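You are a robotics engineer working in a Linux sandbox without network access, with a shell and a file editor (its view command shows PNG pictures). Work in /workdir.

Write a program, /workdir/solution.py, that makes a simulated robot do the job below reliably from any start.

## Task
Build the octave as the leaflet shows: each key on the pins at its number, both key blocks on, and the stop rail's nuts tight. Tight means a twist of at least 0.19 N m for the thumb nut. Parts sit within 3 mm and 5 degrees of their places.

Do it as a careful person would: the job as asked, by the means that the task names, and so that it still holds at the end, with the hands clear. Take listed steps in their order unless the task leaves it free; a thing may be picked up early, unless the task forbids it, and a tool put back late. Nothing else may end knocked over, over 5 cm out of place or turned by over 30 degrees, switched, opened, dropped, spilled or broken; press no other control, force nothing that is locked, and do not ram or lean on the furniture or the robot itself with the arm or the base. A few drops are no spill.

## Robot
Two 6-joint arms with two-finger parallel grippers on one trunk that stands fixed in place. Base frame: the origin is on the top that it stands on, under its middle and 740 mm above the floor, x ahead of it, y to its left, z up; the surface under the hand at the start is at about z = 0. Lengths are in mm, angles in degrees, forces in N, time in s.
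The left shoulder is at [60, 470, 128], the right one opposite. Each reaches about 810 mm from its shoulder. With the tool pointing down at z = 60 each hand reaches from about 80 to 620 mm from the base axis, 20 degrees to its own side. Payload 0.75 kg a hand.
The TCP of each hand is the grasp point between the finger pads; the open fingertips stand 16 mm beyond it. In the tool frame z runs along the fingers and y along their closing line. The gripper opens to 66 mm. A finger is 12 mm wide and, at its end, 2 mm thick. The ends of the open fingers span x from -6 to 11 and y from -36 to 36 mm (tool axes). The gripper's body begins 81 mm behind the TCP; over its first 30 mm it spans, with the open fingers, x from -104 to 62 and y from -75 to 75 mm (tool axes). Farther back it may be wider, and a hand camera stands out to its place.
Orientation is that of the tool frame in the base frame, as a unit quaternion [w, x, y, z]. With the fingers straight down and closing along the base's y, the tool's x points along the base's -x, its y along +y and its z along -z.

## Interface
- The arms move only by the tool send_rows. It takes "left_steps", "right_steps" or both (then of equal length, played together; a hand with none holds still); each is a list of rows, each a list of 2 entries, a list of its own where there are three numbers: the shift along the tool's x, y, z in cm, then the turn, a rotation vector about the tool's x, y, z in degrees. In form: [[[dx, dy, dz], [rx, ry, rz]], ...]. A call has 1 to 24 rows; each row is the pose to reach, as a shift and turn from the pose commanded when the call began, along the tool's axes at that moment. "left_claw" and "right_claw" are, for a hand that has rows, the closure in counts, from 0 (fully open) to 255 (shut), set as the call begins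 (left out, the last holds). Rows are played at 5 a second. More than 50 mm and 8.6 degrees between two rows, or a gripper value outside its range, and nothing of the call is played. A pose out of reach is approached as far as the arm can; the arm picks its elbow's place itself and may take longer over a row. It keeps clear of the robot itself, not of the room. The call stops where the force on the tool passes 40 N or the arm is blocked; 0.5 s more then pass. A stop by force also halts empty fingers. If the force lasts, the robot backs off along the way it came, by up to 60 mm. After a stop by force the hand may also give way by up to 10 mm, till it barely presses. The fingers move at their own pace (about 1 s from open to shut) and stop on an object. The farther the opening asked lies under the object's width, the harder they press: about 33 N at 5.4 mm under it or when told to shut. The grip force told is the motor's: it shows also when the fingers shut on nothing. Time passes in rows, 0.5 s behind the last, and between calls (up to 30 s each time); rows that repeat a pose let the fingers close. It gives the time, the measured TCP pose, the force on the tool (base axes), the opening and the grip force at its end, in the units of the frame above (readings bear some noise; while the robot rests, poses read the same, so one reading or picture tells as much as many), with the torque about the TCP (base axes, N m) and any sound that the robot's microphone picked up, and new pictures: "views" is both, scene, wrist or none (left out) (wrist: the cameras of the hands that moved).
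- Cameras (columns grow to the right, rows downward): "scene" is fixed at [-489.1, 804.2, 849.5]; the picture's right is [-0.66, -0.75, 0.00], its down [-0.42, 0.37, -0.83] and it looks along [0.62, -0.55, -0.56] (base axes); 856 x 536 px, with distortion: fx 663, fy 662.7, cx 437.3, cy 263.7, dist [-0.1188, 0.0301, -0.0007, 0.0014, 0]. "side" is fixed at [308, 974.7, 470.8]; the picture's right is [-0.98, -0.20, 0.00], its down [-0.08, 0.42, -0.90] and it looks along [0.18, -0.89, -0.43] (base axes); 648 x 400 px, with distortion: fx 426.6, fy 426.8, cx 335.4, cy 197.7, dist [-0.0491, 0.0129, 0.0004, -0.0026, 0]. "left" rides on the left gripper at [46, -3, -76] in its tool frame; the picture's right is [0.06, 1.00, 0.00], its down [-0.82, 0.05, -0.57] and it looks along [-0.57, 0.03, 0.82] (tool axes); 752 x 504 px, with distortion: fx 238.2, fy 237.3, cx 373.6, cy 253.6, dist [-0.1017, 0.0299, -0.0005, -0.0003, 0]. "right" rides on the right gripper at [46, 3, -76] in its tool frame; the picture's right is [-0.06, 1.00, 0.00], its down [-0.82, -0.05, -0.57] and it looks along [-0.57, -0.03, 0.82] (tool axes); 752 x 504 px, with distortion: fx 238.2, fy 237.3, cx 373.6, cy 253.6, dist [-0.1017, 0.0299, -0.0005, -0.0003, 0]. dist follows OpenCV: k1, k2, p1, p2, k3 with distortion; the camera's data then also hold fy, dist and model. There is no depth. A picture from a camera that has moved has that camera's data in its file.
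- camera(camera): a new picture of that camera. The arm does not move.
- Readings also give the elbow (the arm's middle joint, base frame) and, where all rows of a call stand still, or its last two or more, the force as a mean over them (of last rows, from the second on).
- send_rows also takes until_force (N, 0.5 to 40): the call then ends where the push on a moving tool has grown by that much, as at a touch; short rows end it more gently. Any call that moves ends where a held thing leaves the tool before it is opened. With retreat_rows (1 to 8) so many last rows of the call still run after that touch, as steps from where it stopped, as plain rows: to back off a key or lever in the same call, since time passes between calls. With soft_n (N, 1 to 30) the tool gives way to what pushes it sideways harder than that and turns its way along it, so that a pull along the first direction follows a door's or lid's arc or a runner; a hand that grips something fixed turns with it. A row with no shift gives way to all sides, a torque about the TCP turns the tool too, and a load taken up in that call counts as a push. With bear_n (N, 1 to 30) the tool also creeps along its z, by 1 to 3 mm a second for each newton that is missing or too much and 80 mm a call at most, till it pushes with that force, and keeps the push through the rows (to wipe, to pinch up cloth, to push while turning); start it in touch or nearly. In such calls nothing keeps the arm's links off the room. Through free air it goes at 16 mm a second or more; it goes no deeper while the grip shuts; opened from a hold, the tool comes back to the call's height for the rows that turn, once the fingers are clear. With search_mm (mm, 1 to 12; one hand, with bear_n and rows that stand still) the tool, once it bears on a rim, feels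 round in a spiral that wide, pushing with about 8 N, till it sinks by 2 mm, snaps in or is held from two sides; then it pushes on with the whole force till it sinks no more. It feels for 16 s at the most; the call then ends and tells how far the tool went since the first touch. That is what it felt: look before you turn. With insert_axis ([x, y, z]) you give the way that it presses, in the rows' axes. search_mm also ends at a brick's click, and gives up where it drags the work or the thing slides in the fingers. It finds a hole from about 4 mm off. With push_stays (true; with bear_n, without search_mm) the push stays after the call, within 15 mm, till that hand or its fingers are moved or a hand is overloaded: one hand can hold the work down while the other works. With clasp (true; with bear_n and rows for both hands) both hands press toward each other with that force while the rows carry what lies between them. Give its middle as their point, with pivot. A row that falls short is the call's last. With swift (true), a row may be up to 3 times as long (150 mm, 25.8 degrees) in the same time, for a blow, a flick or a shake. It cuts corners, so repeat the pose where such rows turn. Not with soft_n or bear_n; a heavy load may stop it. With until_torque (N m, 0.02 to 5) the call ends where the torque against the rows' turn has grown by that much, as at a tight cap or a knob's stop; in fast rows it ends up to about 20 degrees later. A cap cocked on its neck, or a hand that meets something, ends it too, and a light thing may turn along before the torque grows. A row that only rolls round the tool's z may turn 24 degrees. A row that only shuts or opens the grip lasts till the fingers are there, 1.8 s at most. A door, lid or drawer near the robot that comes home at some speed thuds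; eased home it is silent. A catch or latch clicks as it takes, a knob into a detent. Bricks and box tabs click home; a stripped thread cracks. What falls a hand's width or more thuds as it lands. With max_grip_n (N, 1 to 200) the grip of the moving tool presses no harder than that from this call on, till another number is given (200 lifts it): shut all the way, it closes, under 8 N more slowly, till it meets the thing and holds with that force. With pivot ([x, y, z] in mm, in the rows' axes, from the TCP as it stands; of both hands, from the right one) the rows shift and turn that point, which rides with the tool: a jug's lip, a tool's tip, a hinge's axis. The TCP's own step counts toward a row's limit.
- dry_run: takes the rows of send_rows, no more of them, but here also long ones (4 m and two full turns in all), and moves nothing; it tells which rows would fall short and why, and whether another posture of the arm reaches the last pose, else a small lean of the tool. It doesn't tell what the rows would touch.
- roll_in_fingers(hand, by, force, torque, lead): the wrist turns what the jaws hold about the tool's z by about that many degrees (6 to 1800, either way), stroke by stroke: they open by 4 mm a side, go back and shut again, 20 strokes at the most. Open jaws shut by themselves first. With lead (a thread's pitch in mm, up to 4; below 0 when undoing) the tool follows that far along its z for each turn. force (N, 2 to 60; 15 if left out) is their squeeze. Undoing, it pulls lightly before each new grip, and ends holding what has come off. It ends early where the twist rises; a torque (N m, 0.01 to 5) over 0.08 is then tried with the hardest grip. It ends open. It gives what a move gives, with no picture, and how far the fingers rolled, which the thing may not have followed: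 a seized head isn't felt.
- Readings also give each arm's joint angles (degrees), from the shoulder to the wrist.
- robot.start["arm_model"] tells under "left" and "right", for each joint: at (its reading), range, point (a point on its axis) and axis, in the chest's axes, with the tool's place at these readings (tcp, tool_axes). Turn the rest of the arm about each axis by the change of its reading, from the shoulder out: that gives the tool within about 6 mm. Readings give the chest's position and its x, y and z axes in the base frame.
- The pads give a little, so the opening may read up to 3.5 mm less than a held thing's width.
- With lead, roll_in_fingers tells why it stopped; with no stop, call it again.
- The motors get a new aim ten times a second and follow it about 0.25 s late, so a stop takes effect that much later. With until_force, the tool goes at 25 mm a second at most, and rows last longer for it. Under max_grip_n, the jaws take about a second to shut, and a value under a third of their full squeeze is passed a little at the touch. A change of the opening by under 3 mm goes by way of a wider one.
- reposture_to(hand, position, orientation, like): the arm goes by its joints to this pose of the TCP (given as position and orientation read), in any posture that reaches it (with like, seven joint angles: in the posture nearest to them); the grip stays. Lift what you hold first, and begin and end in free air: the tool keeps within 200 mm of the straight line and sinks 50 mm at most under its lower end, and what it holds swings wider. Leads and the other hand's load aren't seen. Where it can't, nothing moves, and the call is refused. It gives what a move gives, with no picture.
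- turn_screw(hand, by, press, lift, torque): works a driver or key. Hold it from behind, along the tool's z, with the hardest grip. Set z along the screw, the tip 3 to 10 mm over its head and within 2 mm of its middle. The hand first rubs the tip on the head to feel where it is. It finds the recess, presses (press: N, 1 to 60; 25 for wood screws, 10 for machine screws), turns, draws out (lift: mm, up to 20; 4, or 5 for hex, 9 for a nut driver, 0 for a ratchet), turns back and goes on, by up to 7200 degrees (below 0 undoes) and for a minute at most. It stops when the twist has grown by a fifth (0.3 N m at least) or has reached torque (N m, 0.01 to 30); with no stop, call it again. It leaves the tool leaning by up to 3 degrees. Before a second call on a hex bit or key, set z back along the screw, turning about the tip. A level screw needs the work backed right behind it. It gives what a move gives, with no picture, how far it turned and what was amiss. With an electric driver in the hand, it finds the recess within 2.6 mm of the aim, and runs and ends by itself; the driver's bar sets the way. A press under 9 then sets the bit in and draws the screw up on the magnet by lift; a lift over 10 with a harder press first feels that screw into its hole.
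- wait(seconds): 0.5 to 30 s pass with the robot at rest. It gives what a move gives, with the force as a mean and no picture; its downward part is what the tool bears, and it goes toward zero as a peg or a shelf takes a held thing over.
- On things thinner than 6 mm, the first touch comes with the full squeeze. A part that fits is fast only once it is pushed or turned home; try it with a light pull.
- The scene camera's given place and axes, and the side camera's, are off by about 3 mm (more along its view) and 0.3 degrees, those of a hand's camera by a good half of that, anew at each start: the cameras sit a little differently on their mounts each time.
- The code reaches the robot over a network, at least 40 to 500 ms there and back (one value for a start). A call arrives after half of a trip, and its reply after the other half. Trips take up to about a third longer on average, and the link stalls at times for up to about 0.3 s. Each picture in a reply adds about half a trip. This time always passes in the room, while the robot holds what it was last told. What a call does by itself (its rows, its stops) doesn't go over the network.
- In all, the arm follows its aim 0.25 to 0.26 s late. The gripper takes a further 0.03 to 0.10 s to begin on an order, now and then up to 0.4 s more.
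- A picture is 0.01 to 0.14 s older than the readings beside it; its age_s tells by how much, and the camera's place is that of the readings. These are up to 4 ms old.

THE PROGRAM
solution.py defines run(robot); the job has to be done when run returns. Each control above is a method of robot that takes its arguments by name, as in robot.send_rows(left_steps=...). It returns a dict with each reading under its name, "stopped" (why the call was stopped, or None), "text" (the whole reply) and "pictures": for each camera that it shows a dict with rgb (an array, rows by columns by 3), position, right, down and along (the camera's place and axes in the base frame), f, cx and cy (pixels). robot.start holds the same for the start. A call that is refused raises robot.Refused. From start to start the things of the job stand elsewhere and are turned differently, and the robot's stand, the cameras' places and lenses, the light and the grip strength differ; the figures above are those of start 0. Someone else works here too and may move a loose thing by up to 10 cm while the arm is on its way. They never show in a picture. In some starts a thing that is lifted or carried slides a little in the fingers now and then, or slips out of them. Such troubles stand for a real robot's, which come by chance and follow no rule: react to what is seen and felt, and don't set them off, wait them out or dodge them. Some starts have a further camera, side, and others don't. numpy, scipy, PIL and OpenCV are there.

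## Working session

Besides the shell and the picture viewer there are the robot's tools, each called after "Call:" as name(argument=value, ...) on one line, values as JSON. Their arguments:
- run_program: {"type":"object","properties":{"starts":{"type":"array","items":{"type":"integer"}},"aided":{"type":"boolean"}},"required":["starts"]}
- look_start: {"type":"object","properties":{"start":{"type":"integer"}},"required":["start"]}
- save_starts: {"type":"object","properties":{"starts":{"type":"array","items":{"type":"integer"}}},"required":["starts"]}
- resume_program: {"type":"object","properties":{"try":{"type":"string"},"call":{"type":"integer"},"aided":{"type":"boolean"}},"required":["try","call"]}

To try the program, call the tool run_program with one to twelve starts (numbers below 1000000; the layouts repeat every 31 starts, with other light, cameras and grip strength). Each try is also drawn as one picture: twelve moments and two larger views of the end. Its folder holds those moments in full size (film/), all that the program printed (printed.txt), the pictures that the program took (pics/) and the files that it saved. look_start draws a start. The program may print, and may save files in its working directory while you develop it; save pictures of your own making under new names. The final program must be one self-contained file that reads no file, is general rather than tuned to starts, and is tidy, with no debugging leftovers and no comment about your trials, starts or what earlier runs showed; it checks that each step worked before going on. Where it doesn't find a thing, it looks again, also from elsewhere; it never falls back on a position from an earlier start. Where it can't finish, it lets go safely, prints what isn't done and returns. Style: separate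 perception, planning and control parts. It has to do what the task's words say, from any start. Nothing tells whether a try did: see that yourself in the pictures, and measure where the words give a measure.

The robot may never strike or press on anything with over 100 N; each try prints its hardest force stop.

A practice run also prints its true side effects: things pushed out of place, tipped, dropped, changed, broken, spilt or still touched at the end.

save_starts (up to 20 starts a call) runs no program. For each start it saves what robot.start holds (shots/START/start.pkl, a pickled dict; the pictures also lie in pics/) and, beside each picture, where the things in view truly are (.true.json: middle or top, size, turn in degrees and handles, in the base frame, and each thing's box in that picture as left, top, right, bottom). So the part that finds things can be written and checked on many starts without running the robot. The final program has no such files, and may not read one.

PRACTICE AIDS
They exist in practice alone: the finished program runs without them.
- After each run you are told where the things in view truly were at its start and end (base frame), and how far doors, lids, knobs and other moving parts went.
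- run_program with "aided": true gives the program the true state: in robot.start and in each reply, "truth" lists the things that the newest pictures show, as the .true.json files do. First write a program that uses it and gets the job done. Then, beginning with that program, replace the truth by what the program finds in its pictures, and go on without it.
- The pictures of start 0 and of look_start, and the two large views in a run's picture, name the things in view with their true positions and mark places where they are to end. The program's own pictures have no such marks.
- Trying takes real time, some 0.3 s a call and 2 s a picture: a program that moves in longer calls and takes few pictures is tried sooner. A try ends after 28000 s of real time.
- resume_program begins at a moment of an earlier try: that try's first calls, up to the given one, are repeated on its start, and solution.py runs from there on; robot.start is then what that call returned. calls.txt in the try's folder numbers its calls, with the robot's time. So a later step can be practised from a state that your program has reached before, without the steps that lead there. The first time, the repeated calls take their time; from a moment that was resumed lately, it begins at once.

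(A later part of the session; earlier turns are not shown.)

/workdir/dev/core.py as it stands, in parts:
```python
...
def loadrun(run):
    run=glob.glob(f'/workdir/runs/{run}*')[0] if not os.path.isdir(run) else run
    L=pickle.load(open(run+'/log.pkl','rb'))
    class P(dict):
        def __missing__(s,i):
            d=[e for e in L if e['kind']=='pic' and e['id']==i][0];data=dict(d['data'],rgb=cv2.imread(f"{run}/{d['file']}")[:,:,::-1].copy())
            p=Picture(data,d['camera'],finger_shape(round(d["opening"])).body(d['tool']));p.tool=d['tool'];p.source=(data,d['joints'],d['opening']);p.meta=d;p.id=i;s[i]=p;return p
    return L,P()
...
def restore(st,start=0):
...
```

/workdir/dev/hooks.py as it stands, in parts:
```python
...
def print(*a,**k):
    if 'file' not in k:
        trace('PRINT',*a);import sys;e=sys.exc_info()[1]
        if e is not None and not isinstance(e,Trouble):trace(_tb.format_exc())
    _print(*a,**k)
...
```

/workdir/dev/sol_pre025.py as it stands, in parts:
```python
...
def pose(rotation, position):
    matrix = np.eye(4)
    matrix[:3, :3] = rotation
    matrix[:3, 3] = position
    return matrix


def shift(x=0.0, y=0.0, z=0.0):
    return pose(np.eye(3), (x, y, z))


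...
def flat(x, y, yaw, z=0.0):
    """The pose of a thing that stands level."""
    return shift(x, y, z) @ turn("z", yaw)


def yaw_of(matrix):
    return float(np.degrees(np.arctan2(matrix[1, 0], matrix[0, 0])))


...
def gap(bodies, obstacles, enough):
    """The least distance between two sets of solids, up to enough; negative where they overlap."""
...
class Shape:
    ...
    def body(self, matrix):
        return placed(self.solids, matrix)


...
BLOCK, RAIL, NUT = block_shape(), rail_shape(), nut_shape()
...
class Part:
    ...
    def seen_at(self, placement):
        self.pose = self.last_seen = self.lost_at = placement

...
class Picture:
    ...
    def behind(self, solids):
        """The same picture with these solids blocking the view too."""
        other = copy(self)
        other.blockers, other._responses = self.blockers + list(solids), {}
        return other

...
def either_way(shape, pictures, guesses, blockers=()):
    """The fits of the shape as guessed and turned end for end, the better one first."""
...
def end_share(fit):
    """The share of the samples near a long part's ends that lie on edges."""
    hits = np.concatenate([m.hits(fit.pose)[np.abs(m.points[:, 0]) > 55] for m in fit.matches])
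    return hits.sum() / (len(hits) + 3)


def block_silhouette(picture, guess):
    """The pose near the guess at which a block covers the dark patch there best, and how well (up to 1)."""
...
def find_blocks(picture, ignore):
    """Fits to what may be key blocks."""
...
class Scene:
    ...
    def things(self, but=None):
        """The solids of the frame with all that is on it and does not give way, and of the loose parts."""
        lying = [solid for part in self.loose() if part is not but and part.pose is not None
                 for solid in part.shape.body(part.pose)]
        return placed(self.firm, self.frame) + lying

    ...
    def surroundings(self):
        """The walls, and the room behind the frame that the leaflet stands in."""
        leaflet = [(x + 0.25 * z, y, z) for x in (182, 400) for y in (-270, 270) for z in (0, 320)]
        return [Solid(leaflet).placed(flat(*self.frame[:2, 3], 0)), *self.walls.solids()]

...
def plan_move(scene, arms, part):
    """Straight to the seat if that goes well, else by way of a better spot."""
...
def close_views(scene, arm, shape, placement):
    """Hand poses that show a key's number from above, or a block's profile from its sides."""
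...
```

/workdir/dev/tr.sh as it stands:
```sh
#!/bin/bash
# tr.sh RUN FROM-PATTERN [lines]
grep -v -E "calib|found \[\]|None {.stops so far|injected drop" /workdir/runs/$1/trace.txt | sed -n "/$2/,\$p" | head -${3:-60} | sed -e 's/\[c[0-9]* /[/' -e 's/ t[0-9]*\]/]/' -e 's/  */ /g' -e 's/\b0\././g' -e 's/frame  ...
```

```bash
cd /workdir/dev && cat core.py w.py && python3 w.py 025_start165 13 14 15 18 19 20 21 22 27 28 -s 0.6 -c 3 ; grep -n "def either_way" -B2 -A50 ../src/44_others.py
```

```text
import glob,pickle,os
for _f in sorted(glob.glob('/workdir/src/*.py')):exec(compile(open(_f).read(),_f,'exec'))
np.set_printoptions(suppress=True,precision=2,linewidth=200)
class FakeRobot:
    def __init__(s,n):s.start=pickle.load(open(f'/workdir/shots/{n}/start.pkl','rb'))
def loadrun(run):
    run=glob.glob(f'/workdir/runs/{run}*')[0] if not os.path.isdir(run) else run
    L=pickle.load(open(run+'/log.pkl','rb'))
    class P(dict):
        def __missing__(s,i):
            d=[e for e in L if e['kind']=='pic' and e['id']==i][0];data=dict(d['data'],rgb=cv2.imread(f"{run}/{d['file']}")[:,:,::-1].copy())
            p=Picture(data,d['camera'],finger_shape(round(d["opening"])).body(d['tool']));p.tool=d['tool'];p.source=(data,d['joints'],d['opening']);p.meta=d;p.id=i;s[i]=p;return p
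    return L,P()
def overlay(pic,fits=(),s=2,box=None,gamma=1):
    im=cv2.resize((255*(pic.rgb/255)**gamma).astype(np.uint8),None,fx=s,fy=s,interpolation=cv2.INTER_CUBIC)
    for f in fits:
        if isinstance(f,tuple):ms,T=[Matches(f[0],f[1],pic,1.5,*f[2:])],f[1]
        else:ms,T=[m for m in f.matches if m.picture.rgb is pic.rgb or np.array_equal(m.picture.rgb,pic.rgb)],f.pose
        for m in ms:
            for a,h in zip(pic.pixels(apply(T,m.points)),m.hits(T)):cv2.circle(im,(int(((a[0]+.5)*s-.5)*16),int(((a[1]+.5)*s-.5)*16)),16,(255,0,255) if h else (0,255,255),-1,cv2.LINE_AA,4)
    if box:im=im[int(box[1]*s):int(box[3]*s),int(box[0]*s):int(box[2]*s)]
    im=np.ascontiguousarray(im);cv2.putText(im,str(getattr(pic,'id','')),(3,im.shape[0]-5),0,.5,(255,255,0),1);return im
def plane(pic,T,O,A,B,a0,a1,b0,b1,sc,grid=10,gamma=1):
    a=np.arange(a0,a1,1/sc);b=np.arange(b1,b0,-1/sc);AA,BB=np.meshgrid(a,b)
    im=(255*(np.clip(pic.sample(pic.pixels(apply(T,np.array(O,float)+AA[...,None]*np.array(A,float)+BB[...,None]*np.array(B,float)))),0,255)/255)**gamma).astype(np.uint8)
    if grid:
      for x in range(int(np.ceil(a0)),int(a1)):
        if x%grid==0:j=int(round((x-a0)*sc));im[::4,j]=(0,255,255);cv2.putText(im,str(x),(j+2,12),0,.4,(255,0,255),1)
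      for y in range(int(b0)+1,int(b1)+1):
        if y%grid==0:j=int(round((b1-y)*sc));im[j,::4]=(0,255,255);cv2.putText(im,str(y),(2,j-2),0,.4,(255,0,255),1)
    return im
def sheet(rows,fn='/workdir/v/a.png'):
    R=[]
    for r in rows:
        h=max(i.shape[0] for i in r);R.append(np.hstack([np.pad(i,((0,h-i.shape[0]+3),(0,3),(0,0))) for i in r]))
    w=max(i.shape[1] for i in R);cv2.imwrite(fn,np.vstack([np.pad(i,((0,0),(0,w-i.shape[1]),(0,0))) for i in R])[:,:,::-1])
def restore(st,start=0):
    R=FakeRobot(start);l=Link(R);W=Walls();arms=[Arm(l,x,W) for x in('left','right')];S=Scene([a.kinematics.shoulder for a in arms],W)
    S.frame=st['frame'];W.right,W.back=st['walls']
    for p,(a,b,c) in zip(S.parts,st['parts']):
        if c is not None:S.set_seat(p,c)
        p.pose,p.last_seen=a,b
    for p,x in zip(S.parts,st.get('lost',[])):p.lost_at=x
    for a,v in zip(arms,st['arms']):a.offsets,a.mount,a.given_mount=v[:3]
    return S,arms
def plot(x,ys,title='',W=250,H=220,lim=None):
    im=np.full((H,W,3),255,np.uint8);x=np.array(x,float);ys=np.array(ys,float).reshape(-1,len(x));lo,hi=lim or (ys.min()-1e-3,ys.max()+1e-3)
    X=30+(x-x.min())/(np.ptp(x)+1e-6)*(W-36);f=lambda y:H-16-(y-lo)/(hi-lo)*(H-34)
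    for v in np.linspace(lo,hi,6):cv2.line(im,(28,int(f(v))),(W,int(f(v))),(215,215,215));cv2.putText(im,f'{v:.2f}'[:5],(0,int(f(v))+3),0,.32,(0,0,0))
    for y,c in zip(ys,((0,0,255),(255,0,0),(0,150,0))):
        pts=np.c_[X,f(y)].astype(np.int32);cv2.polylines(im,[pts],False,c)
        for p in pts:cv2.circle(im,tuple(map(int,p)),2,c,-1)
    cv2.putText(im,title,(40,11),0,.4,(0,0,0));cv2.putText(im,f'{x.min():.1f}',(25,H-3),0,.35,(0,0,0));cv2.putText(im,f'{x.max():.1f}',(W-42,H-3),0,.35,(0,0,0));return im
"""w.py RUN ids... [-p part] : tiles of pictures with the overlay of a part's believed pose (state after the picture)"""
from core import *
import sys
a=sys.argv[1:];part=None;sc=0.75;cols=2;box=None
for f in('-p','-s','-c','-b'):
    if f in a:
        i=a.index(f);v=a[i+1];del a[i:i+2]
        if f=='-p':part=int(v)
        if f=='-s':sc=float(v)
        if f=='-c':cols=int(v)
        if f=='-b':box=list(map(int,v.split(',')))
L,P=loadrun(a[0]);ims=[];parts=parts_in_order()
for i in map(int,a[1:]):
    p=P[i];fits=[]
    if part is not None:
        try:st=P[i+1].meta['state']
        except IndexError:st=p.meta['state']
        T=st['parts'][part][0]
        if T is None:T=st['parts'][part][1]
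        own=p.meta['state']['load']
        if own and own[1]==part:T=p.tool@(st['load'] or own)[2]
        if T is not None:fits=[(parts[part].shape_at(T),T)]
    ims.append(overlay(p,fits,sc,box,0.8))
sheet([ims[k:k+cols] for k in range(0,len(ims),cols)])
59-
60-
61:def either_way(shape, pictures, guesses, blockers=()):
62-    """The fits of the shape as guessed and turned end for end, the better one first."""
63-    fits = [[], []]
64-    for guess in guesses:
65-        for found, way in zip(fits, (np.eye(4), TURNED)):
66-            found += [fit_shape(shape, pictures, guess @ way @ shift(x), STANDING, (8, 5, 3, 2, 1.5), blockers) for x in (-7, 0, 7)]
67-        best = sorted((max(found, key=long_share) for found in fits), key=long_share, reverse=True)
68-        if long_share(best[0]) > 0.8:
69-            break
70-    return best
71-
72-
73-def long_share(fit):
74-    """The share of samples on edges, with those at a long part's ends counting more."""
75-    return (fit.share + end_share(fit)) / 2
76-
77-
78-def end_share(fit):
79-    """The share of the samples near a long part's ends that lie on edges."""
80-    hits = np.concatenate([m.hits(fit.pose)[np.abs(m.points[:, 0]) > 55] for m in fit.matches])
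81-    return hits.sum() / (len(hits) + 3)
82-
83-
84-def block_silhouette(picture, guess):
85-    """The pose near the guess at which a block covers the dark patch there best, and how well (up to 1)."""
86-    clear = clear_view(picture)
87-    dark = block_colour(*against_mat(cv2.blur(picture.rgb, (3, 3)), clear))
88-    inside = np.array([(x, y, z) for x in range(-66, 67, 12) for y in (-15, 0, 15) for z in (4, 36 + min(8, x + 66))])
89-    ring = [(x, y) for x in range(-72, 73, 12) for y in (-26, 26)] + [(x, y) for x in (-80, 80) for y in range(-18, 19, 4)]
90-    outside = np.array([(x, y, z) for x, y in ring for z in (0, BLOCK_HEIGHT)], float)
91-    eye, solid = apply(inv(guess), picture.eye), BLOCK.solids[0]
92-    outside = outside[~solid.hides(2 * outside - eye, eye, 3.0)]
93-    poses = np.array([guess @ flat(x, y, yaw) for x in range(-40, 41, 4) for y in range(-27, 28, 3) for yaw in range(-12, 13, 4)])
94-
95-    def darkness(points, unseen):
96-        pixels = picture.pixels(points @ poses[:, :3, :3].transpose(0, 2, 1) + poses[:, None, :3, 3])
97-        column, row = np.moveaxis(np.clip(np.round(pixels), 0, np.array(clear.shape[::-1]) - 1).astype(int), -1, 0)
98-        return np.where(picture.inside(pixels) & clear[row, column], dark[row, column], unseen).mean(1)
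99-    merit = darkness(inside, 0.6) - 0.6 * darkness(outside, 0.4)
100-    return poses[merit.argmax()], merit.max()
101-
102-
103-def find_blocks(picture, ignore):
104-    """Fits to what may be key blocks."""
105-    fits = []
106-    for place in bar_places(picture, BLOCK_HEIGHT, 140, 40, block_colour, ignore, 3):
107-        place, merit = block_silhouette(picture, place)
108-        if merit > 0.55 and all(norm(place[:2, 3] - fit.pose[:2, 3]) > 30 for fit in fits):
109-            fit = either_way(BLOCK, [picture], [place @ shift(y=y) for y in (0, -7, 7)])[0]
110-            fits += [fit] if fit.seen >= 70 and (merit > 0.78 or long_share(fit) > 0.71) else []
111-    return fits
```

View /workdir/v/a.png

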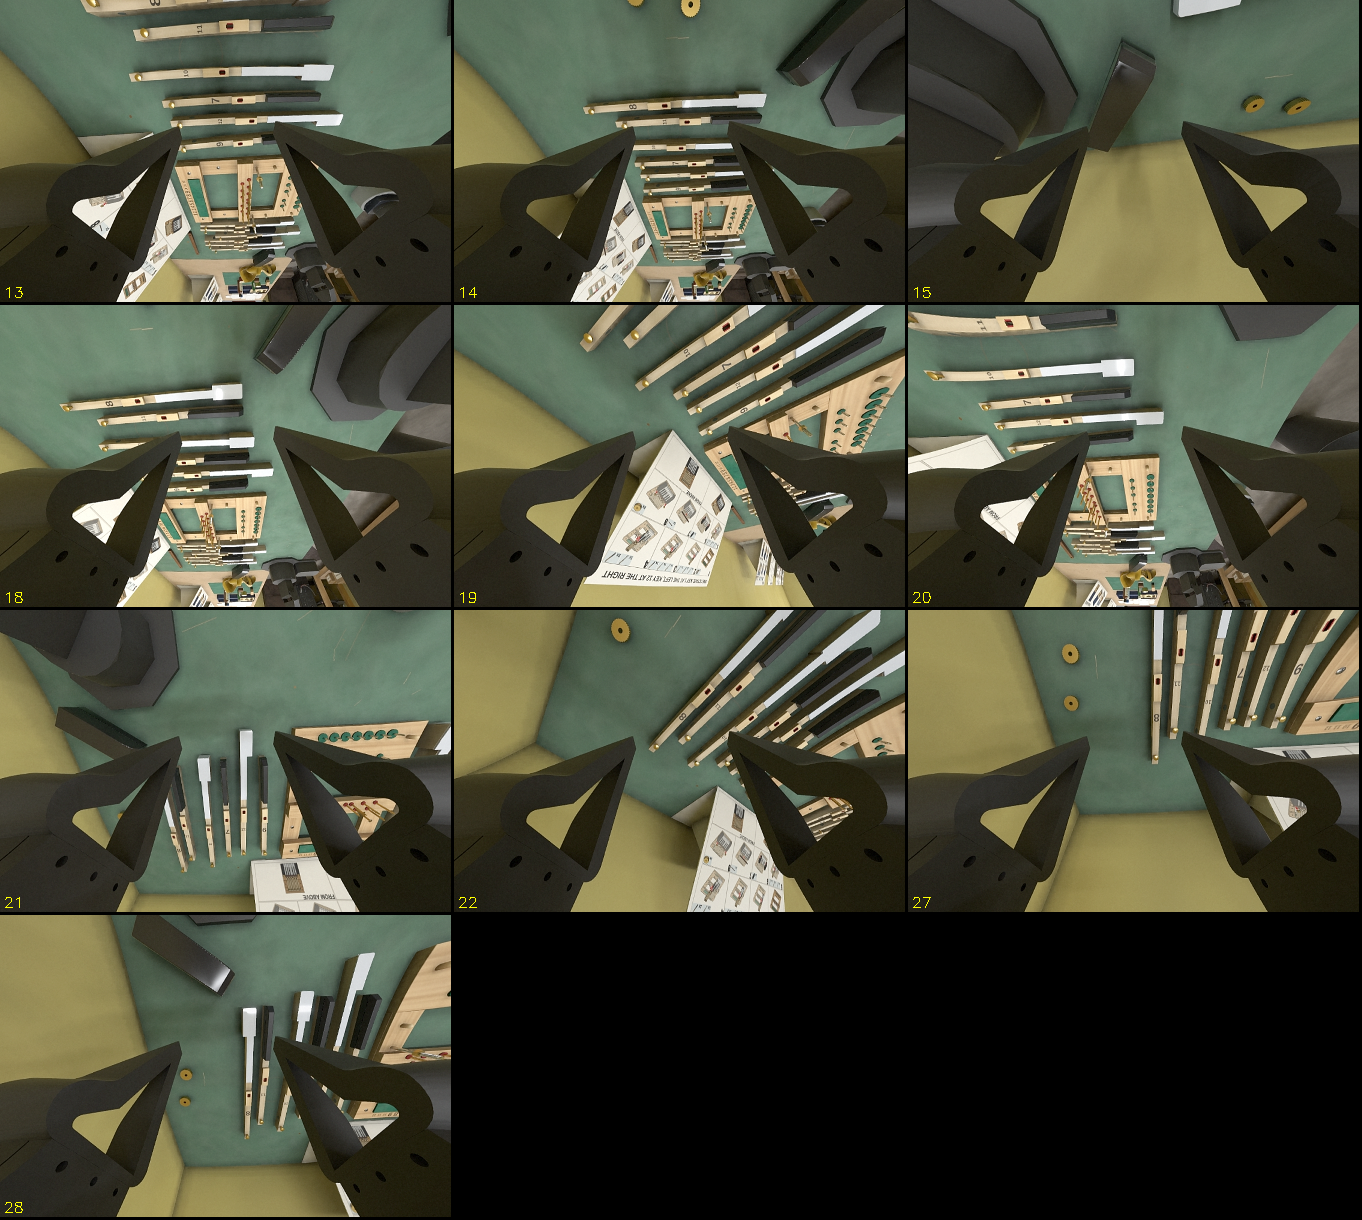

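```bash
cd /workdir/dev && cat > b1.py <<'E'
from core import *
L,P=loadrun('025_start165')
for pid in (15,28,166):
    S,arms=restore(P[pid].meta['state'])
    place=flat(201.3,-528.8,-126.5)
    print(pid,S.walls.right,len(list(close_views(S,arms[1],BLOCK,place))))
for ids in ([15],[15,14],[15,28],[28],[15,21],[15,18],[15,14,18,21,28]):
    pics=[P[i] for i in ids]
    outline=block_silhouette(pics[0].behind(S.things()),place)[0]
    guesses=[place,*(outline@shift(y=y) for y in (0,-7,7))]
    r=either_way(BLOCK,pics,guesses,S.things())
    print(ids,[(f.seen,round(f.share,2),round(end_share(f),2),round(yaw_of(f.pose)),f.pose[:2,3].round()) for f in r])
S,arms=restore(P[15].meta['state'])
for i in (14,15,16,17,18,20,21,24,25,26,28):
    print(i,[(f.pose[:2,3].round(),round(yaw_of(f.pose)),round(end_share(f),2)) for f in find_blocks(P[i].behind(S.things()+S.robot),S._taken)])
E
python3 b1.py; cd ..; grep -h "examine block" runs/02[0-35]_*/trace.txt | sed -e 's/\[c[^]]*\]//' | cut -c1-150 | grep False
```

```text
15 -590.0 1
28 -645.0 4
166 -645.0 4
[15] [(171, np.float64(0.94), np.float64(0.74), -127, array([ 201., -527.])), (159, np.float64(0.85), np.float64(0.53), 53, array([ 193., -538.]))]
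[15, 14] [(306, np.float64(0.97), np.float64(0.9), -127, array([ 200., -528.])), (299, np.float64(0.81), np.float64(0.56), 53, array([ 200., -529.]))]
[15, 28] [(317, np.float64(0.9), np.float64(0.72), -126, array([ 201., -527.])), (303, np.float64(0.84), np.float64(0.5), 54, array([ 196., -534.]))]
[28] [(140, np.float64(0.91), np.float64(0.83), 54, array([ 197., -534.])), (133, np.float64(0.91), np.float64(0.62), -126, array([ 192., -541.]))]
[15, 21] [(366, np.float64(0.89), np.float64(0.75), -126, array([ 203., -524.])), (355, np.float64(0.76), np.float64(0.52), 54, array([ 195., -535.]))]
[15, 18] [(290, np.float64(0.93), np.float64(0.86), -127, array([ 201., -528.])), (283, np.float64(0.68), np.float64(0.44), 53, array([ 200., -528.]))]
[15, 14, 18, 21, 28] [(769, np.float64(0.76), np.float64(0.69), -126, array([ 201., -528.])), (748, np.float64(0.65), np.float64(0.51), 54, array([ 201., -529.]))]
14 [(array([ 201., -529.]), -126, np.float64(0.92))]
15 [(array([ 201., -527.]), -127, np.float64(0.74))]
16 []
17 [(array([ 197., -534.]), 54, np.float64(0.89))]
18 []
20 []
21 [(array([ 203., -527.]), -127, np.float64(0.94))]
24 []
25 []
26 []
28 [(array([ 197., -534.]), 54, np.float64(0.83))]
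 examine block [249.8, -562.0, -0.1, 38.7] False [(235, 0.79, 0.68, 39), (238, 0.71, 0.58, -141)]
 examine block [267.0, 363.4, -0.2, -6.3] False [(239, 0.64, 0.39, -5), (238, 0.63, 0.36, 175)]
 examine block [267.0, 363.4, -0.2, -6.3] False [(477, 0.49, 0.37, -5), (477, 0.51, 0.35, 175)]
 examine block [267.0, 363.4, -0.2, -6.3] False [(708, 0.5, 0.36, -6), (706, 0.45, 0.31, 174)]
 examine block [267.0, 363.4, -0.2, -6.3] False [(937, 0.48, 0.3, 173), (941, 0.42, 0.32, -6)]
 examine block [336.2, 365.8, -0.0, 173.7] False [(210, 0.61, 0.63, 167), (230, 0.41, 0.42, -6)]
 examine block [322.5, 332.7, -0.1, -13.9] False [(208, 0.58, 0.49, 166), (213, 0.31, 0.53, -10)]
 examine block [322.5, 332.7, -0.1, -13.9] False [(455, 0.48, 0.4, -13), (454, 0.4, 0.36, 168)]
 examine block [327.7, 349.8, -0.0, -6.8] False [(239, 0.46, 0.43, 174), (234, 0.44, 0.43, -10)]
 examine block [321.9, 370.5, 0.0, -6.5] False [(225, 0.49, 0.45, 163), (228, 0.48, 0.39, -17)]
 examine block [321.9, 370.5, 0.0, -6.5] False [(451, 0.55, 0.48, -17), (433, 0.5, 0.34, 163)]
 examine block [332.3, 373.5, -0.0, -6.4] False [(226, 0.51, 0.49, 163), (198, 0.41, 0.58, -18)]
 examine block [332.3, 373.5, -0.0, -6.4] False [(420, 0.48, 0.46, -16), (430, 0.42, 0.34, 162)]
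 examine block [332.6, 360.8, 0.0, 175.0] False [(234, 0.47, 0.4, -8), (215, 0.35, 0.47, 168)]
 examine block [235.7, -307.1, 0.0, -3.5] False [(227, 0.49, 0.51, -4), (203, 0.49, 0.47, 180)]
 examine block [304.2, 435.9, -0.1, -167.2] False [(241, 0.81, 0.73, -168), (242, 0.71, 0.5, 13)]
 examine block [304.2, 435.9, -0.1, -167.2] False [(483, 0.65, 0.53, -168), (482, 0.61, 0.44, 12)]
 examine block [304.2, 435.9, -0.1, -167.2] False [(720, 0.65, 0.53, -168), (720, 0.61, 0.43, 13)]
 examine block [304.2, 435.9, -0.1, -167.2] False [(960, 0.65, 0.51, -168), (960, 0.58, 0.37, 12)]
 examine block [245.1, 468.0, -0.0, 68.0] False [(238, 0.82, 0.79, 68), (241, 0.67, 0.57, -112)]
 examine block [289.3, 164.5, 0.2, -169.5] False [(242, 0.53, 0.35, -168), (241, 0.52, 0.33, 15)]
 examine block [328.7, 190.1, 0.0, -2.5] False [(247, 0.56, 0.41, 175), (247, 0.54, 0.34, -6)]
 examine block [328.7, 190.1, 0.0, -2.5] False [(462, 0.48, 0.38, -6), (482, 0.47, 0.36, 175)]
 examine block [338.9, 455.3, -0.8, -74.8] False [(242, 0.83, 0.65, -75), (247, 0.7, 0.41, 106)]
 examine block [233.5, 503.1, -0.0, 93.4] False [(235, 0.88, 0.7, 94), (238, 0.82, 0.63, -86)]
 examine block [352.6, 170.2, -0.0, -6.7] False [(247, 0.45, 0.42, -7), (247, 0.45, 0.33, -179)]
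 examine block [264.3, -217.8, 0.1, -8.4] False [(247, 0.5, 0.4, -8), (247, 0.48, 0.4, 172)]
 examine block [288.1, 115.1, 0.2, -177.5] False [(247, 0.59, 0.28, 1), (247, 0.45, 0.31, 180)]
 examine block [288.1, 115.1, 0.2, -177.5] False [(477, 0.46, 0.26, 0), (478, 0.46, 0.25, -179)]
 examine block [201.3, -528.8, -0.0, -126.5] False [(171, 0.94, 0.74, -127), (159, 0.85, 0.51, 53)]
 examine block [264.9, 149.6, 0.0, 11.1] False [(247, 0.52, 0.52, 5), (247, 0.51, 0.46, -169)]
 examine block [264.9, 149.6, 0.0, 11.1] False [(494, 0.46, 0.45, -168), (463, 0.51, 0.38, 11)]
 examine block [282.2, 149.2, -0.0, -14.8] False [(247, 0.46, 0.43, -15), (247, 0.38, 0.49, 168)]
 examine block [298.5, -346.7, -0.1, 0.8] False [(247, 0.77, 0.59, 1), (247, 0.74, 0.54, -179)]
 examine block [304.7, -349.0, -0.1, 0.3] False [(247, 0.53, 0.57, -2), (247, 0.48, 0.45, -180)]
 examine block [236.3, 89.3, 0.2, 1.6] False [(218, 0.48, 0.56, -175), (218, 0.55, 0.49, 1)]
 examine block [236.3, 89.3, 0.2, 1.6] False [(467, 0.45, 0.42, 2), (461, 0.41, 0.44, -177)]
 examine block [236.3, 89.3, 0.2, 1.6] False [(682, 0.48, 0.46, 2), (678, 0.4, 0.52, -175)]
 examine block [326.7, 178.2, -0.2, -18.0] False [(244, 0.57, 0.55, -17), (241, 0.55, 0.57, 167)]
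 examine block [326.7, 178.2, -0.2, -18.0] False [(491, 0.45, 0.47, -17), (489, 0.45, 0.43, 166)]
 examine block [286.5, 272.8, 0.0, -79.6] False [(247, 0.55, 0.51, 100), (247, 0.5, 0.51, -83)]
 examine block [286.5, 272.8, 0.0, -79.6] False [(494, 0.46, 0.48, 100), (491, 0.44, 0.48, -81)]
 examine block [286.5, 272.8, 0.0, -79.6] False [(736, 0.46, 0.51, -82), (741, 0.43, 0.49, 101)]
 examine block [294.4, -229.7, -0.3, 178.0] False [(239, 0.49, 0.53, -3), (243, 0.44, 0.46, 178)]
```

```bash
cd /workdir && dev/tr.sh 025_start168 "===== stop rail" 40 200; cat src/45_fallen.py
```

```text
[p192] ===== stop rail [581.3, 455.7, -.1, 164.0]
[p192] plan ('left', 2.8, 'x-68 z4.4 cam180 zdir[ .47 . -.88]', None)
[p193] track T [('162/.92', [581.5, 456.7, 1.0, -16.0])]
[p193] grasped 12.8 14
[p194] load T 162/.92 slid [-.1 -.22 .15 .17 -.14 -.25] 12.8
[p194] INJECT stop rail [364.4, -44.5, 100.1, -85.9] .0
[p194] look_over 0 stop rail [362.6, -51.5, 90.7, -88.1]
[p200] review []
[p200] FALLEN stop rail 6 None true [('tural key', [372.0, -53.0, 50.0], 0, -88.0), ('stop rail', [376.0, -45.0, 70.0], 28, 92.0)]
[p203] look_over 1 stop rail [362.6, -51.5, 90.7, -88.1]
[p209] review []
[p209] FALLEN stop rail 6 None true [('tural key', [372.0, -53.0, 50.0], 0, -88.0), ('stop rail', [376.0, -45.0, 70.0], 28, 92.0)]
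[p209] PRINT GAVE UP not found
[p209] PRINT Not done: stop rail, right thumb nut, left thumb nut
[p209] end, real 2103
# ----------------------------------------------------------------------------
# Perception: parts that have fallen, and may lie on their side or on top of other things
# ----------------------------------------------------------------------------


def round_spots(picture, radii):
    """Spots that are darker than a ring of one of these radii round them, as points 13 mm over the table."""
    colours, valid, points = near_view(picture, 13.0, 1.0, 1.2 * picture.eye[2])
    red = np.log(cv2.GaussianBlur(colours[..., 0], (0, 0), 1.2).clip(0) + 15)
    rings = [[np.roll(red, np.round(radius * np.array([np.cos(a), np.sin(a)])).astype(int), (0, 1))
              for a in np.arange(8) * np.pi / 4] for radius in radii]
    depth = cv2.GaussianBlur(np.max(np.min(rings, 1), 0) - red, (0, 0), 1.0)
    peaks = valid & (depth > 0.12) & (depth >= cv2.dilate(depth, np.ones((9, 9))))
    return points[peaks][np.argsort(-depth[peaks])[:40]]


def spots_in_space(pictures, finder, height, ignore):
    """Where the spots that two of the pictures show lie in space; then those of one picture, at the given height."""
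    heights = np.r_[height, np.arange(4.0, 104.0, 1.5)]
    rays = []
    for picture in pictures:
        sights = finder(picture) - picture.eye
        rays.append(picture.eye + sights * ((heights[:, None] - picture.eye[2]) / sights[:, 2])[..., None])
    found = []
    for first, second in combinations(rays, 2):
        misses = norm(first[:, :, None] - second[:, None], axis=3)
        found += [(first[misses[:, i, j].argmin(), i] + second[misses[:, i, j].argmin(), j]) / 2
                  for i, j in np.argwhere(misses.min(0) < 1.8)]
    chosen = []
    for spot in chain(found, *(ray[0] for ray in rays)):
        if all(norm(spot - other) > 5 for other in chosen) and not ignore(spot):
            chosen.append(spot)
    return chosen


def tilted_guesses(pictures, key, spot, anchor, roll, yaws):
    """Poses that put this point of a key on the spot, each with how well the pictures' edges bear it out."""
    guesses = []
    for pitch in range(-15, 16, 3):
        tilted = shift(z=spot[2]) @ turn("y", pitch) @ turn("x", roll) @ shift(*np.negative(anchor))
        if key.corners(tilted)[:, 2].min() > -9:
            shape = Shape()
            shape.include(key.shape_at(tilted), tilted)
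            places = np.c_[np.broadcast_to(spot[:2], (len(yaws), 2)), yaws]
            rating, coverage = np.transpose([rate_places(shape, picture, places, 2, 70) for picture in pictures], (1, 0, 2))
            merit = ((rating * coverage).sum(0) + 0.1) / (coverage.sum(0) + 0.4)
            guesses.append((merit.max(), flat(*places[merit.argmax()]) @ tilted))
    return guesses


def level_axes(part, placement):
    """Level axes through a placed part's middle, as a pose on the part."""
    return inv(placement) @ pose(levelled(placement)[:3, :3], apply(placement, part.middle))


def fit_anyhow(part, pictures, guess, **options):
    """Fit a part that may lie at any slant."""
    spread = {NUT: (5, 5, 5, 2, 2, 15), RAIL: (8, 8, 6, 1, 3, 4)}.get(part.shape, (8, 8, 8, 20, 4, 4))
    if part.shape is RAIL and part.corners(guess)[:, 2].max() < 20:
        spread = (8, 8, 0.5, 1, 1, 4)
    fit = fit_shape(part.shape_at(guess), pictures, guess, spread, pivot=level_axes(part, guess), **options)
    if quarter_turns(fit.pose) != quarter_turns(guess):
        fit = fit_shape(part.shape_at(fit.pose), pictures, fit.pose, spread, pivot=level_axes(part, fit.pose), **options)
    return fit


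def fallen_key_fits(pictures, key, ignore):
    """Fits of the key to what shows its lead weight, or its balance hole from above or below."""
    yaws = np.arange(0, 360, 1.5)
    guesses = []
    for spot in spots_in_space(pictures, partial(round_spots, radii=(8, 10.5)), 13.0, ignore):
        for sign in (1, -1):
            guesses += tilted_guesses(pictures, key, spot, (LEAD_X, 6.3 * sign, LEAD_Z), 90 * sign, yaws)
    for finder, z, roll in ((mortise_spots, BUTTON_TOP, 0), (partial(round_spots, radii=(4.5,)), 0, 180)):
        for spot in spots_in_space(pictures, finder, BUTTON_TOP, ignore):
            guesses += tilted_guesses(pictures, key, spot, (balance_pin_x(key.number), 0, z), roll, yaws)
    best = [guess for _, guess in sorted(guesses, key=lambda pair: -pair[0])[:8]]
    rolled = [key.rolled(guess, roll) for guess in best[:4] for roll in (-30, 30)]
    return [fit_anyhow(key, pictures, guess) for guess in best + rolled]


def fallen_nut_fits(pictures, nut, ignore):
    """Fits of the nut, either way up, to what shows its hole, and on its rim to brass on the mat."""
    guesses = []
    for spot in spots_in_space(pictures, partial(round_spots, radii=(4.5, 6, 7.5)), NUT_HEIGHT, ignore):
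        guesses += [shift(*spot - NUT_HEIGHT * UP) @ way for way in (np.eye(4), FLIPPED)]
    for place in distinct_places(pictures, NUT_HEIGHT, 22, 22, brass_colour, ignore):
        guesses += [place @ turn("z", yaw) @ nut.resting(90) for yaw in range(0, 360, 30)]
    fits = [fit_anyhow(nut, pictures, guess, reaches=(4, 2.5, 1.5)) for guess in guesses]
    return [fit for fit in fits if is_brass(pictures, fit.pose)]


def is_brass(pictures, nut):
    points = apply(nut, prism_corners(0, 0, 8.5, NUT_HEIGHT - RIM_HEIGHT, NUT_HEIGHT))
    colours = np.concatenate([picture.colours(points)[picture.shows(points)] for picture in pictures]).clip(0) + 10
    return len(colours) > 8 and np.median(colours[:, 0] / colours[:, 2]) > 1.6


def distinct_places(pictures, *bar):
    """The places of bars that the pictures show, those nearest to the middle of their views first."""
    places = []
    for place in chain(*(bar_places(picture, *bar, 2) for picture in pictures)):
        if all(norm(place[:2, 3] - other[:2, 3]) > 10 for other in places):
            places.append(place)
    middle = np.mean([picture.eye[:2] for picture in pictures], axis=0)
    return sorted(places, key=lambda place: norm(place[:2, 3] - middle))[:4]


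def slanting_places(pictures, length, width, colour, ignore):
    """Poses of the upper faces of bars that may lie at any height and slant, the likeliest first."""
    tints = [colour(*against_mat(cv2.blur(picture.rgb, (3, 3)), clear_view(picture))) for picture in pictures]
    along = np.linspace(-0.47, 0.47, 14) * length
    inside = [(x, 0, 0) for x in along]
    beside = [(x, y, 0) for x in along[::2] for y in (-width / 2 - 7, width / 2 + 7)]
    beyond = [(x, 0, 0) for x in (-length / 2 - 8, length / 2 + 8)]

    def tint(poses, points):
        points = np.array(points) @ poses[:, :3, :3].transpose(0, 2, 1) + poses[:, None, :3, 3]
        total, count = 0.0, 0.0
        for picture, layer in zip(pictures, tints):
            pixels = picture.pixels(points)
            column, row = np.moveaxis(np.clip(np.round(pixels), 0, np.array(layer.shape[::-1]) - 1).astype(int), -1, 0)
            seen = picture.inside(pixels) & clear_view(picture)[row, column]
            total, count = total + (layer[row, column] * seen).sum(1), count + seen.sum(1)
        return (total + 0.4) / (count + 1)
    found = []
    for picture in pictures:
        for place in bar_places(picture, 60.0, length, width, colour, lambda spot: False, 2):
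            sights = apply(place, [(-length / 2, 0, 60), (length / 2, 0, 60)]) - picture.eye
            heights = np.array(list(product(np.arange(width - 2, width + 80, 5.0), repeat=2)))
            poses = []
            for first, last in picture.eye + sights * ((heights - picture.eye[2]) / sights[:, 2])[..., None]:
                pitch = np.degrees(np.arcsin(unit(first - last)[2]))
                poses.append(shift(*(first + last) / 2) @ turn("z", yaw_of(place)) @ turn("y", pitch))
            poses = np.concatenate([np.array(poses) @ shift(x) for x in range(-42, 43, 7)])
            merit = tint(poses, inside) - 0.6 * tint(poses, beside) - 0.3 * tint(poses, beyond)
            found.append((merit.max(), poses[merit.argmax()]))
    chosen = []
    for _, place in sorted(found, key=lambda pair: -pair[0]):
        if all(norm(place[:3, 3] - other[:3, 3]) > 6 for other in chosen) and not ignore(place[:3, 3]):
            chosen.append(place)
    return chosen[:3]


def fallen_block_fits(pictures, block, ignore):
    """Fits of the block, on each of its long faces, to a dark thing that lies on the mat, on keys or against them."""
    def fits_at(places, reaches):
        middles = [place @ TURNED if abs(wrapped(yaw_of(place) - yaw_of(block.lost_at))) > 90 else place for place in places]
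        return [fit_anyhow(block, pictures, middle @ turn("x", 90 * quarter) @ shift(*-block.middle), reaches=reaches)
                for middle in middles for quarter in range(4)]

    def guesses():
        for top, pitches in ((44, (0,)), (58, (-13, 13)), (70, (0,)), (104, (0,))):
            yield [shift(z=top - 22) @ place @ turn("y", pitch)
                   for place in distinct_places(pictures, top, 142, 44, block_colour, ignore) for pitch in pitches]
        yield [place @ shift(z=-22) for place in slanting_places(pictures, 142, 44, block_colour, ignore)]
    best = None
    for places in guesses():
        fits = [fit for fit in [best, *fits_at(places, (12, 8, 5, 3, 2, 1.5))] if fit and fit.seen > 150]
        best = max(fits, key=long_share, default=None)
        if best and long_share(best) > 0.75:
            break
    if best is None:
        return []
    middle = best.pose @ shift(*block.middle) @ turn("x", -90 * quarter_turns(best.pose))
    return fits_at([middle @ shift(x) for x in (0, -5, 5)], (5, 3, 2, 1.5))


def fallen_rail_fits(pictures, rail, ignore):
    """Fits of the rail, on any of its long faces, to what lies on the mat or on other things."""
    places = [levelled(either_way(RAIL, pictures, [place])[0].pose)
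              for place in distinct_places(pictures, RAIL_HEIGHT, 240, 14, rail_colour, ignore)]
    guesses = [place @ rail.resting(roll_by_felt(pictures, place)) for place in places]
    for place in slanting_places(pictures, 240, 14, rail_colour, ignore):
        upright = fit_anyhow(rail, pictures, place @ shift(z=-RAIL_HEIGHT)).pose
        guesses.append(rail.rolled(upright, roll_by_felt(pictures, upright)))
    return [fit_anyhow(rail, pictures, guess) for guess in guesses]
```

```bash
cd /workdir/dev && cat > b2.py <<'E'
from core import *
import json,time
L,P=loadrun('025_start165')
S,arms=restore(P[166].meta['state'])
rng=np.random.default_rng(0)
out=[];t=time.time()
for k in range(400):
    side=k%2
    x=rng.uniform(60,400);y=rng.uniform(-570,-330) if side else rng.uniform(400,570)
    T=flat(x,y,rng.uniform(-180,180))
    if gap(BLOCK.body(T),S.robot+S.surroundings(),20.)<8:continue
    if x>250 and abs(y)<470 and side:continue
    n=len(list(islice(close_views(S,arms[side],BLOCK,T),4)))
    out.append(n)
    if n<2:
        part=S.parts[12+side];part.seen_at(T);pl=plan_move(S,arms,part);part.pose=part.last_seen=None
        print(side,round(x),round(y),round(yaw_of(T)),n,pl and (round(pl.cost,1),pl.seat is not None,pl.slide))
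    if time.time()-t>200:break
print(np.bincount(out))
E
python3 b2.py; python3 w.py 025_start168 195 196 197 198 199 200 -s 0.8 -c 2
```

```text
[  0   0   1   3 171]
```

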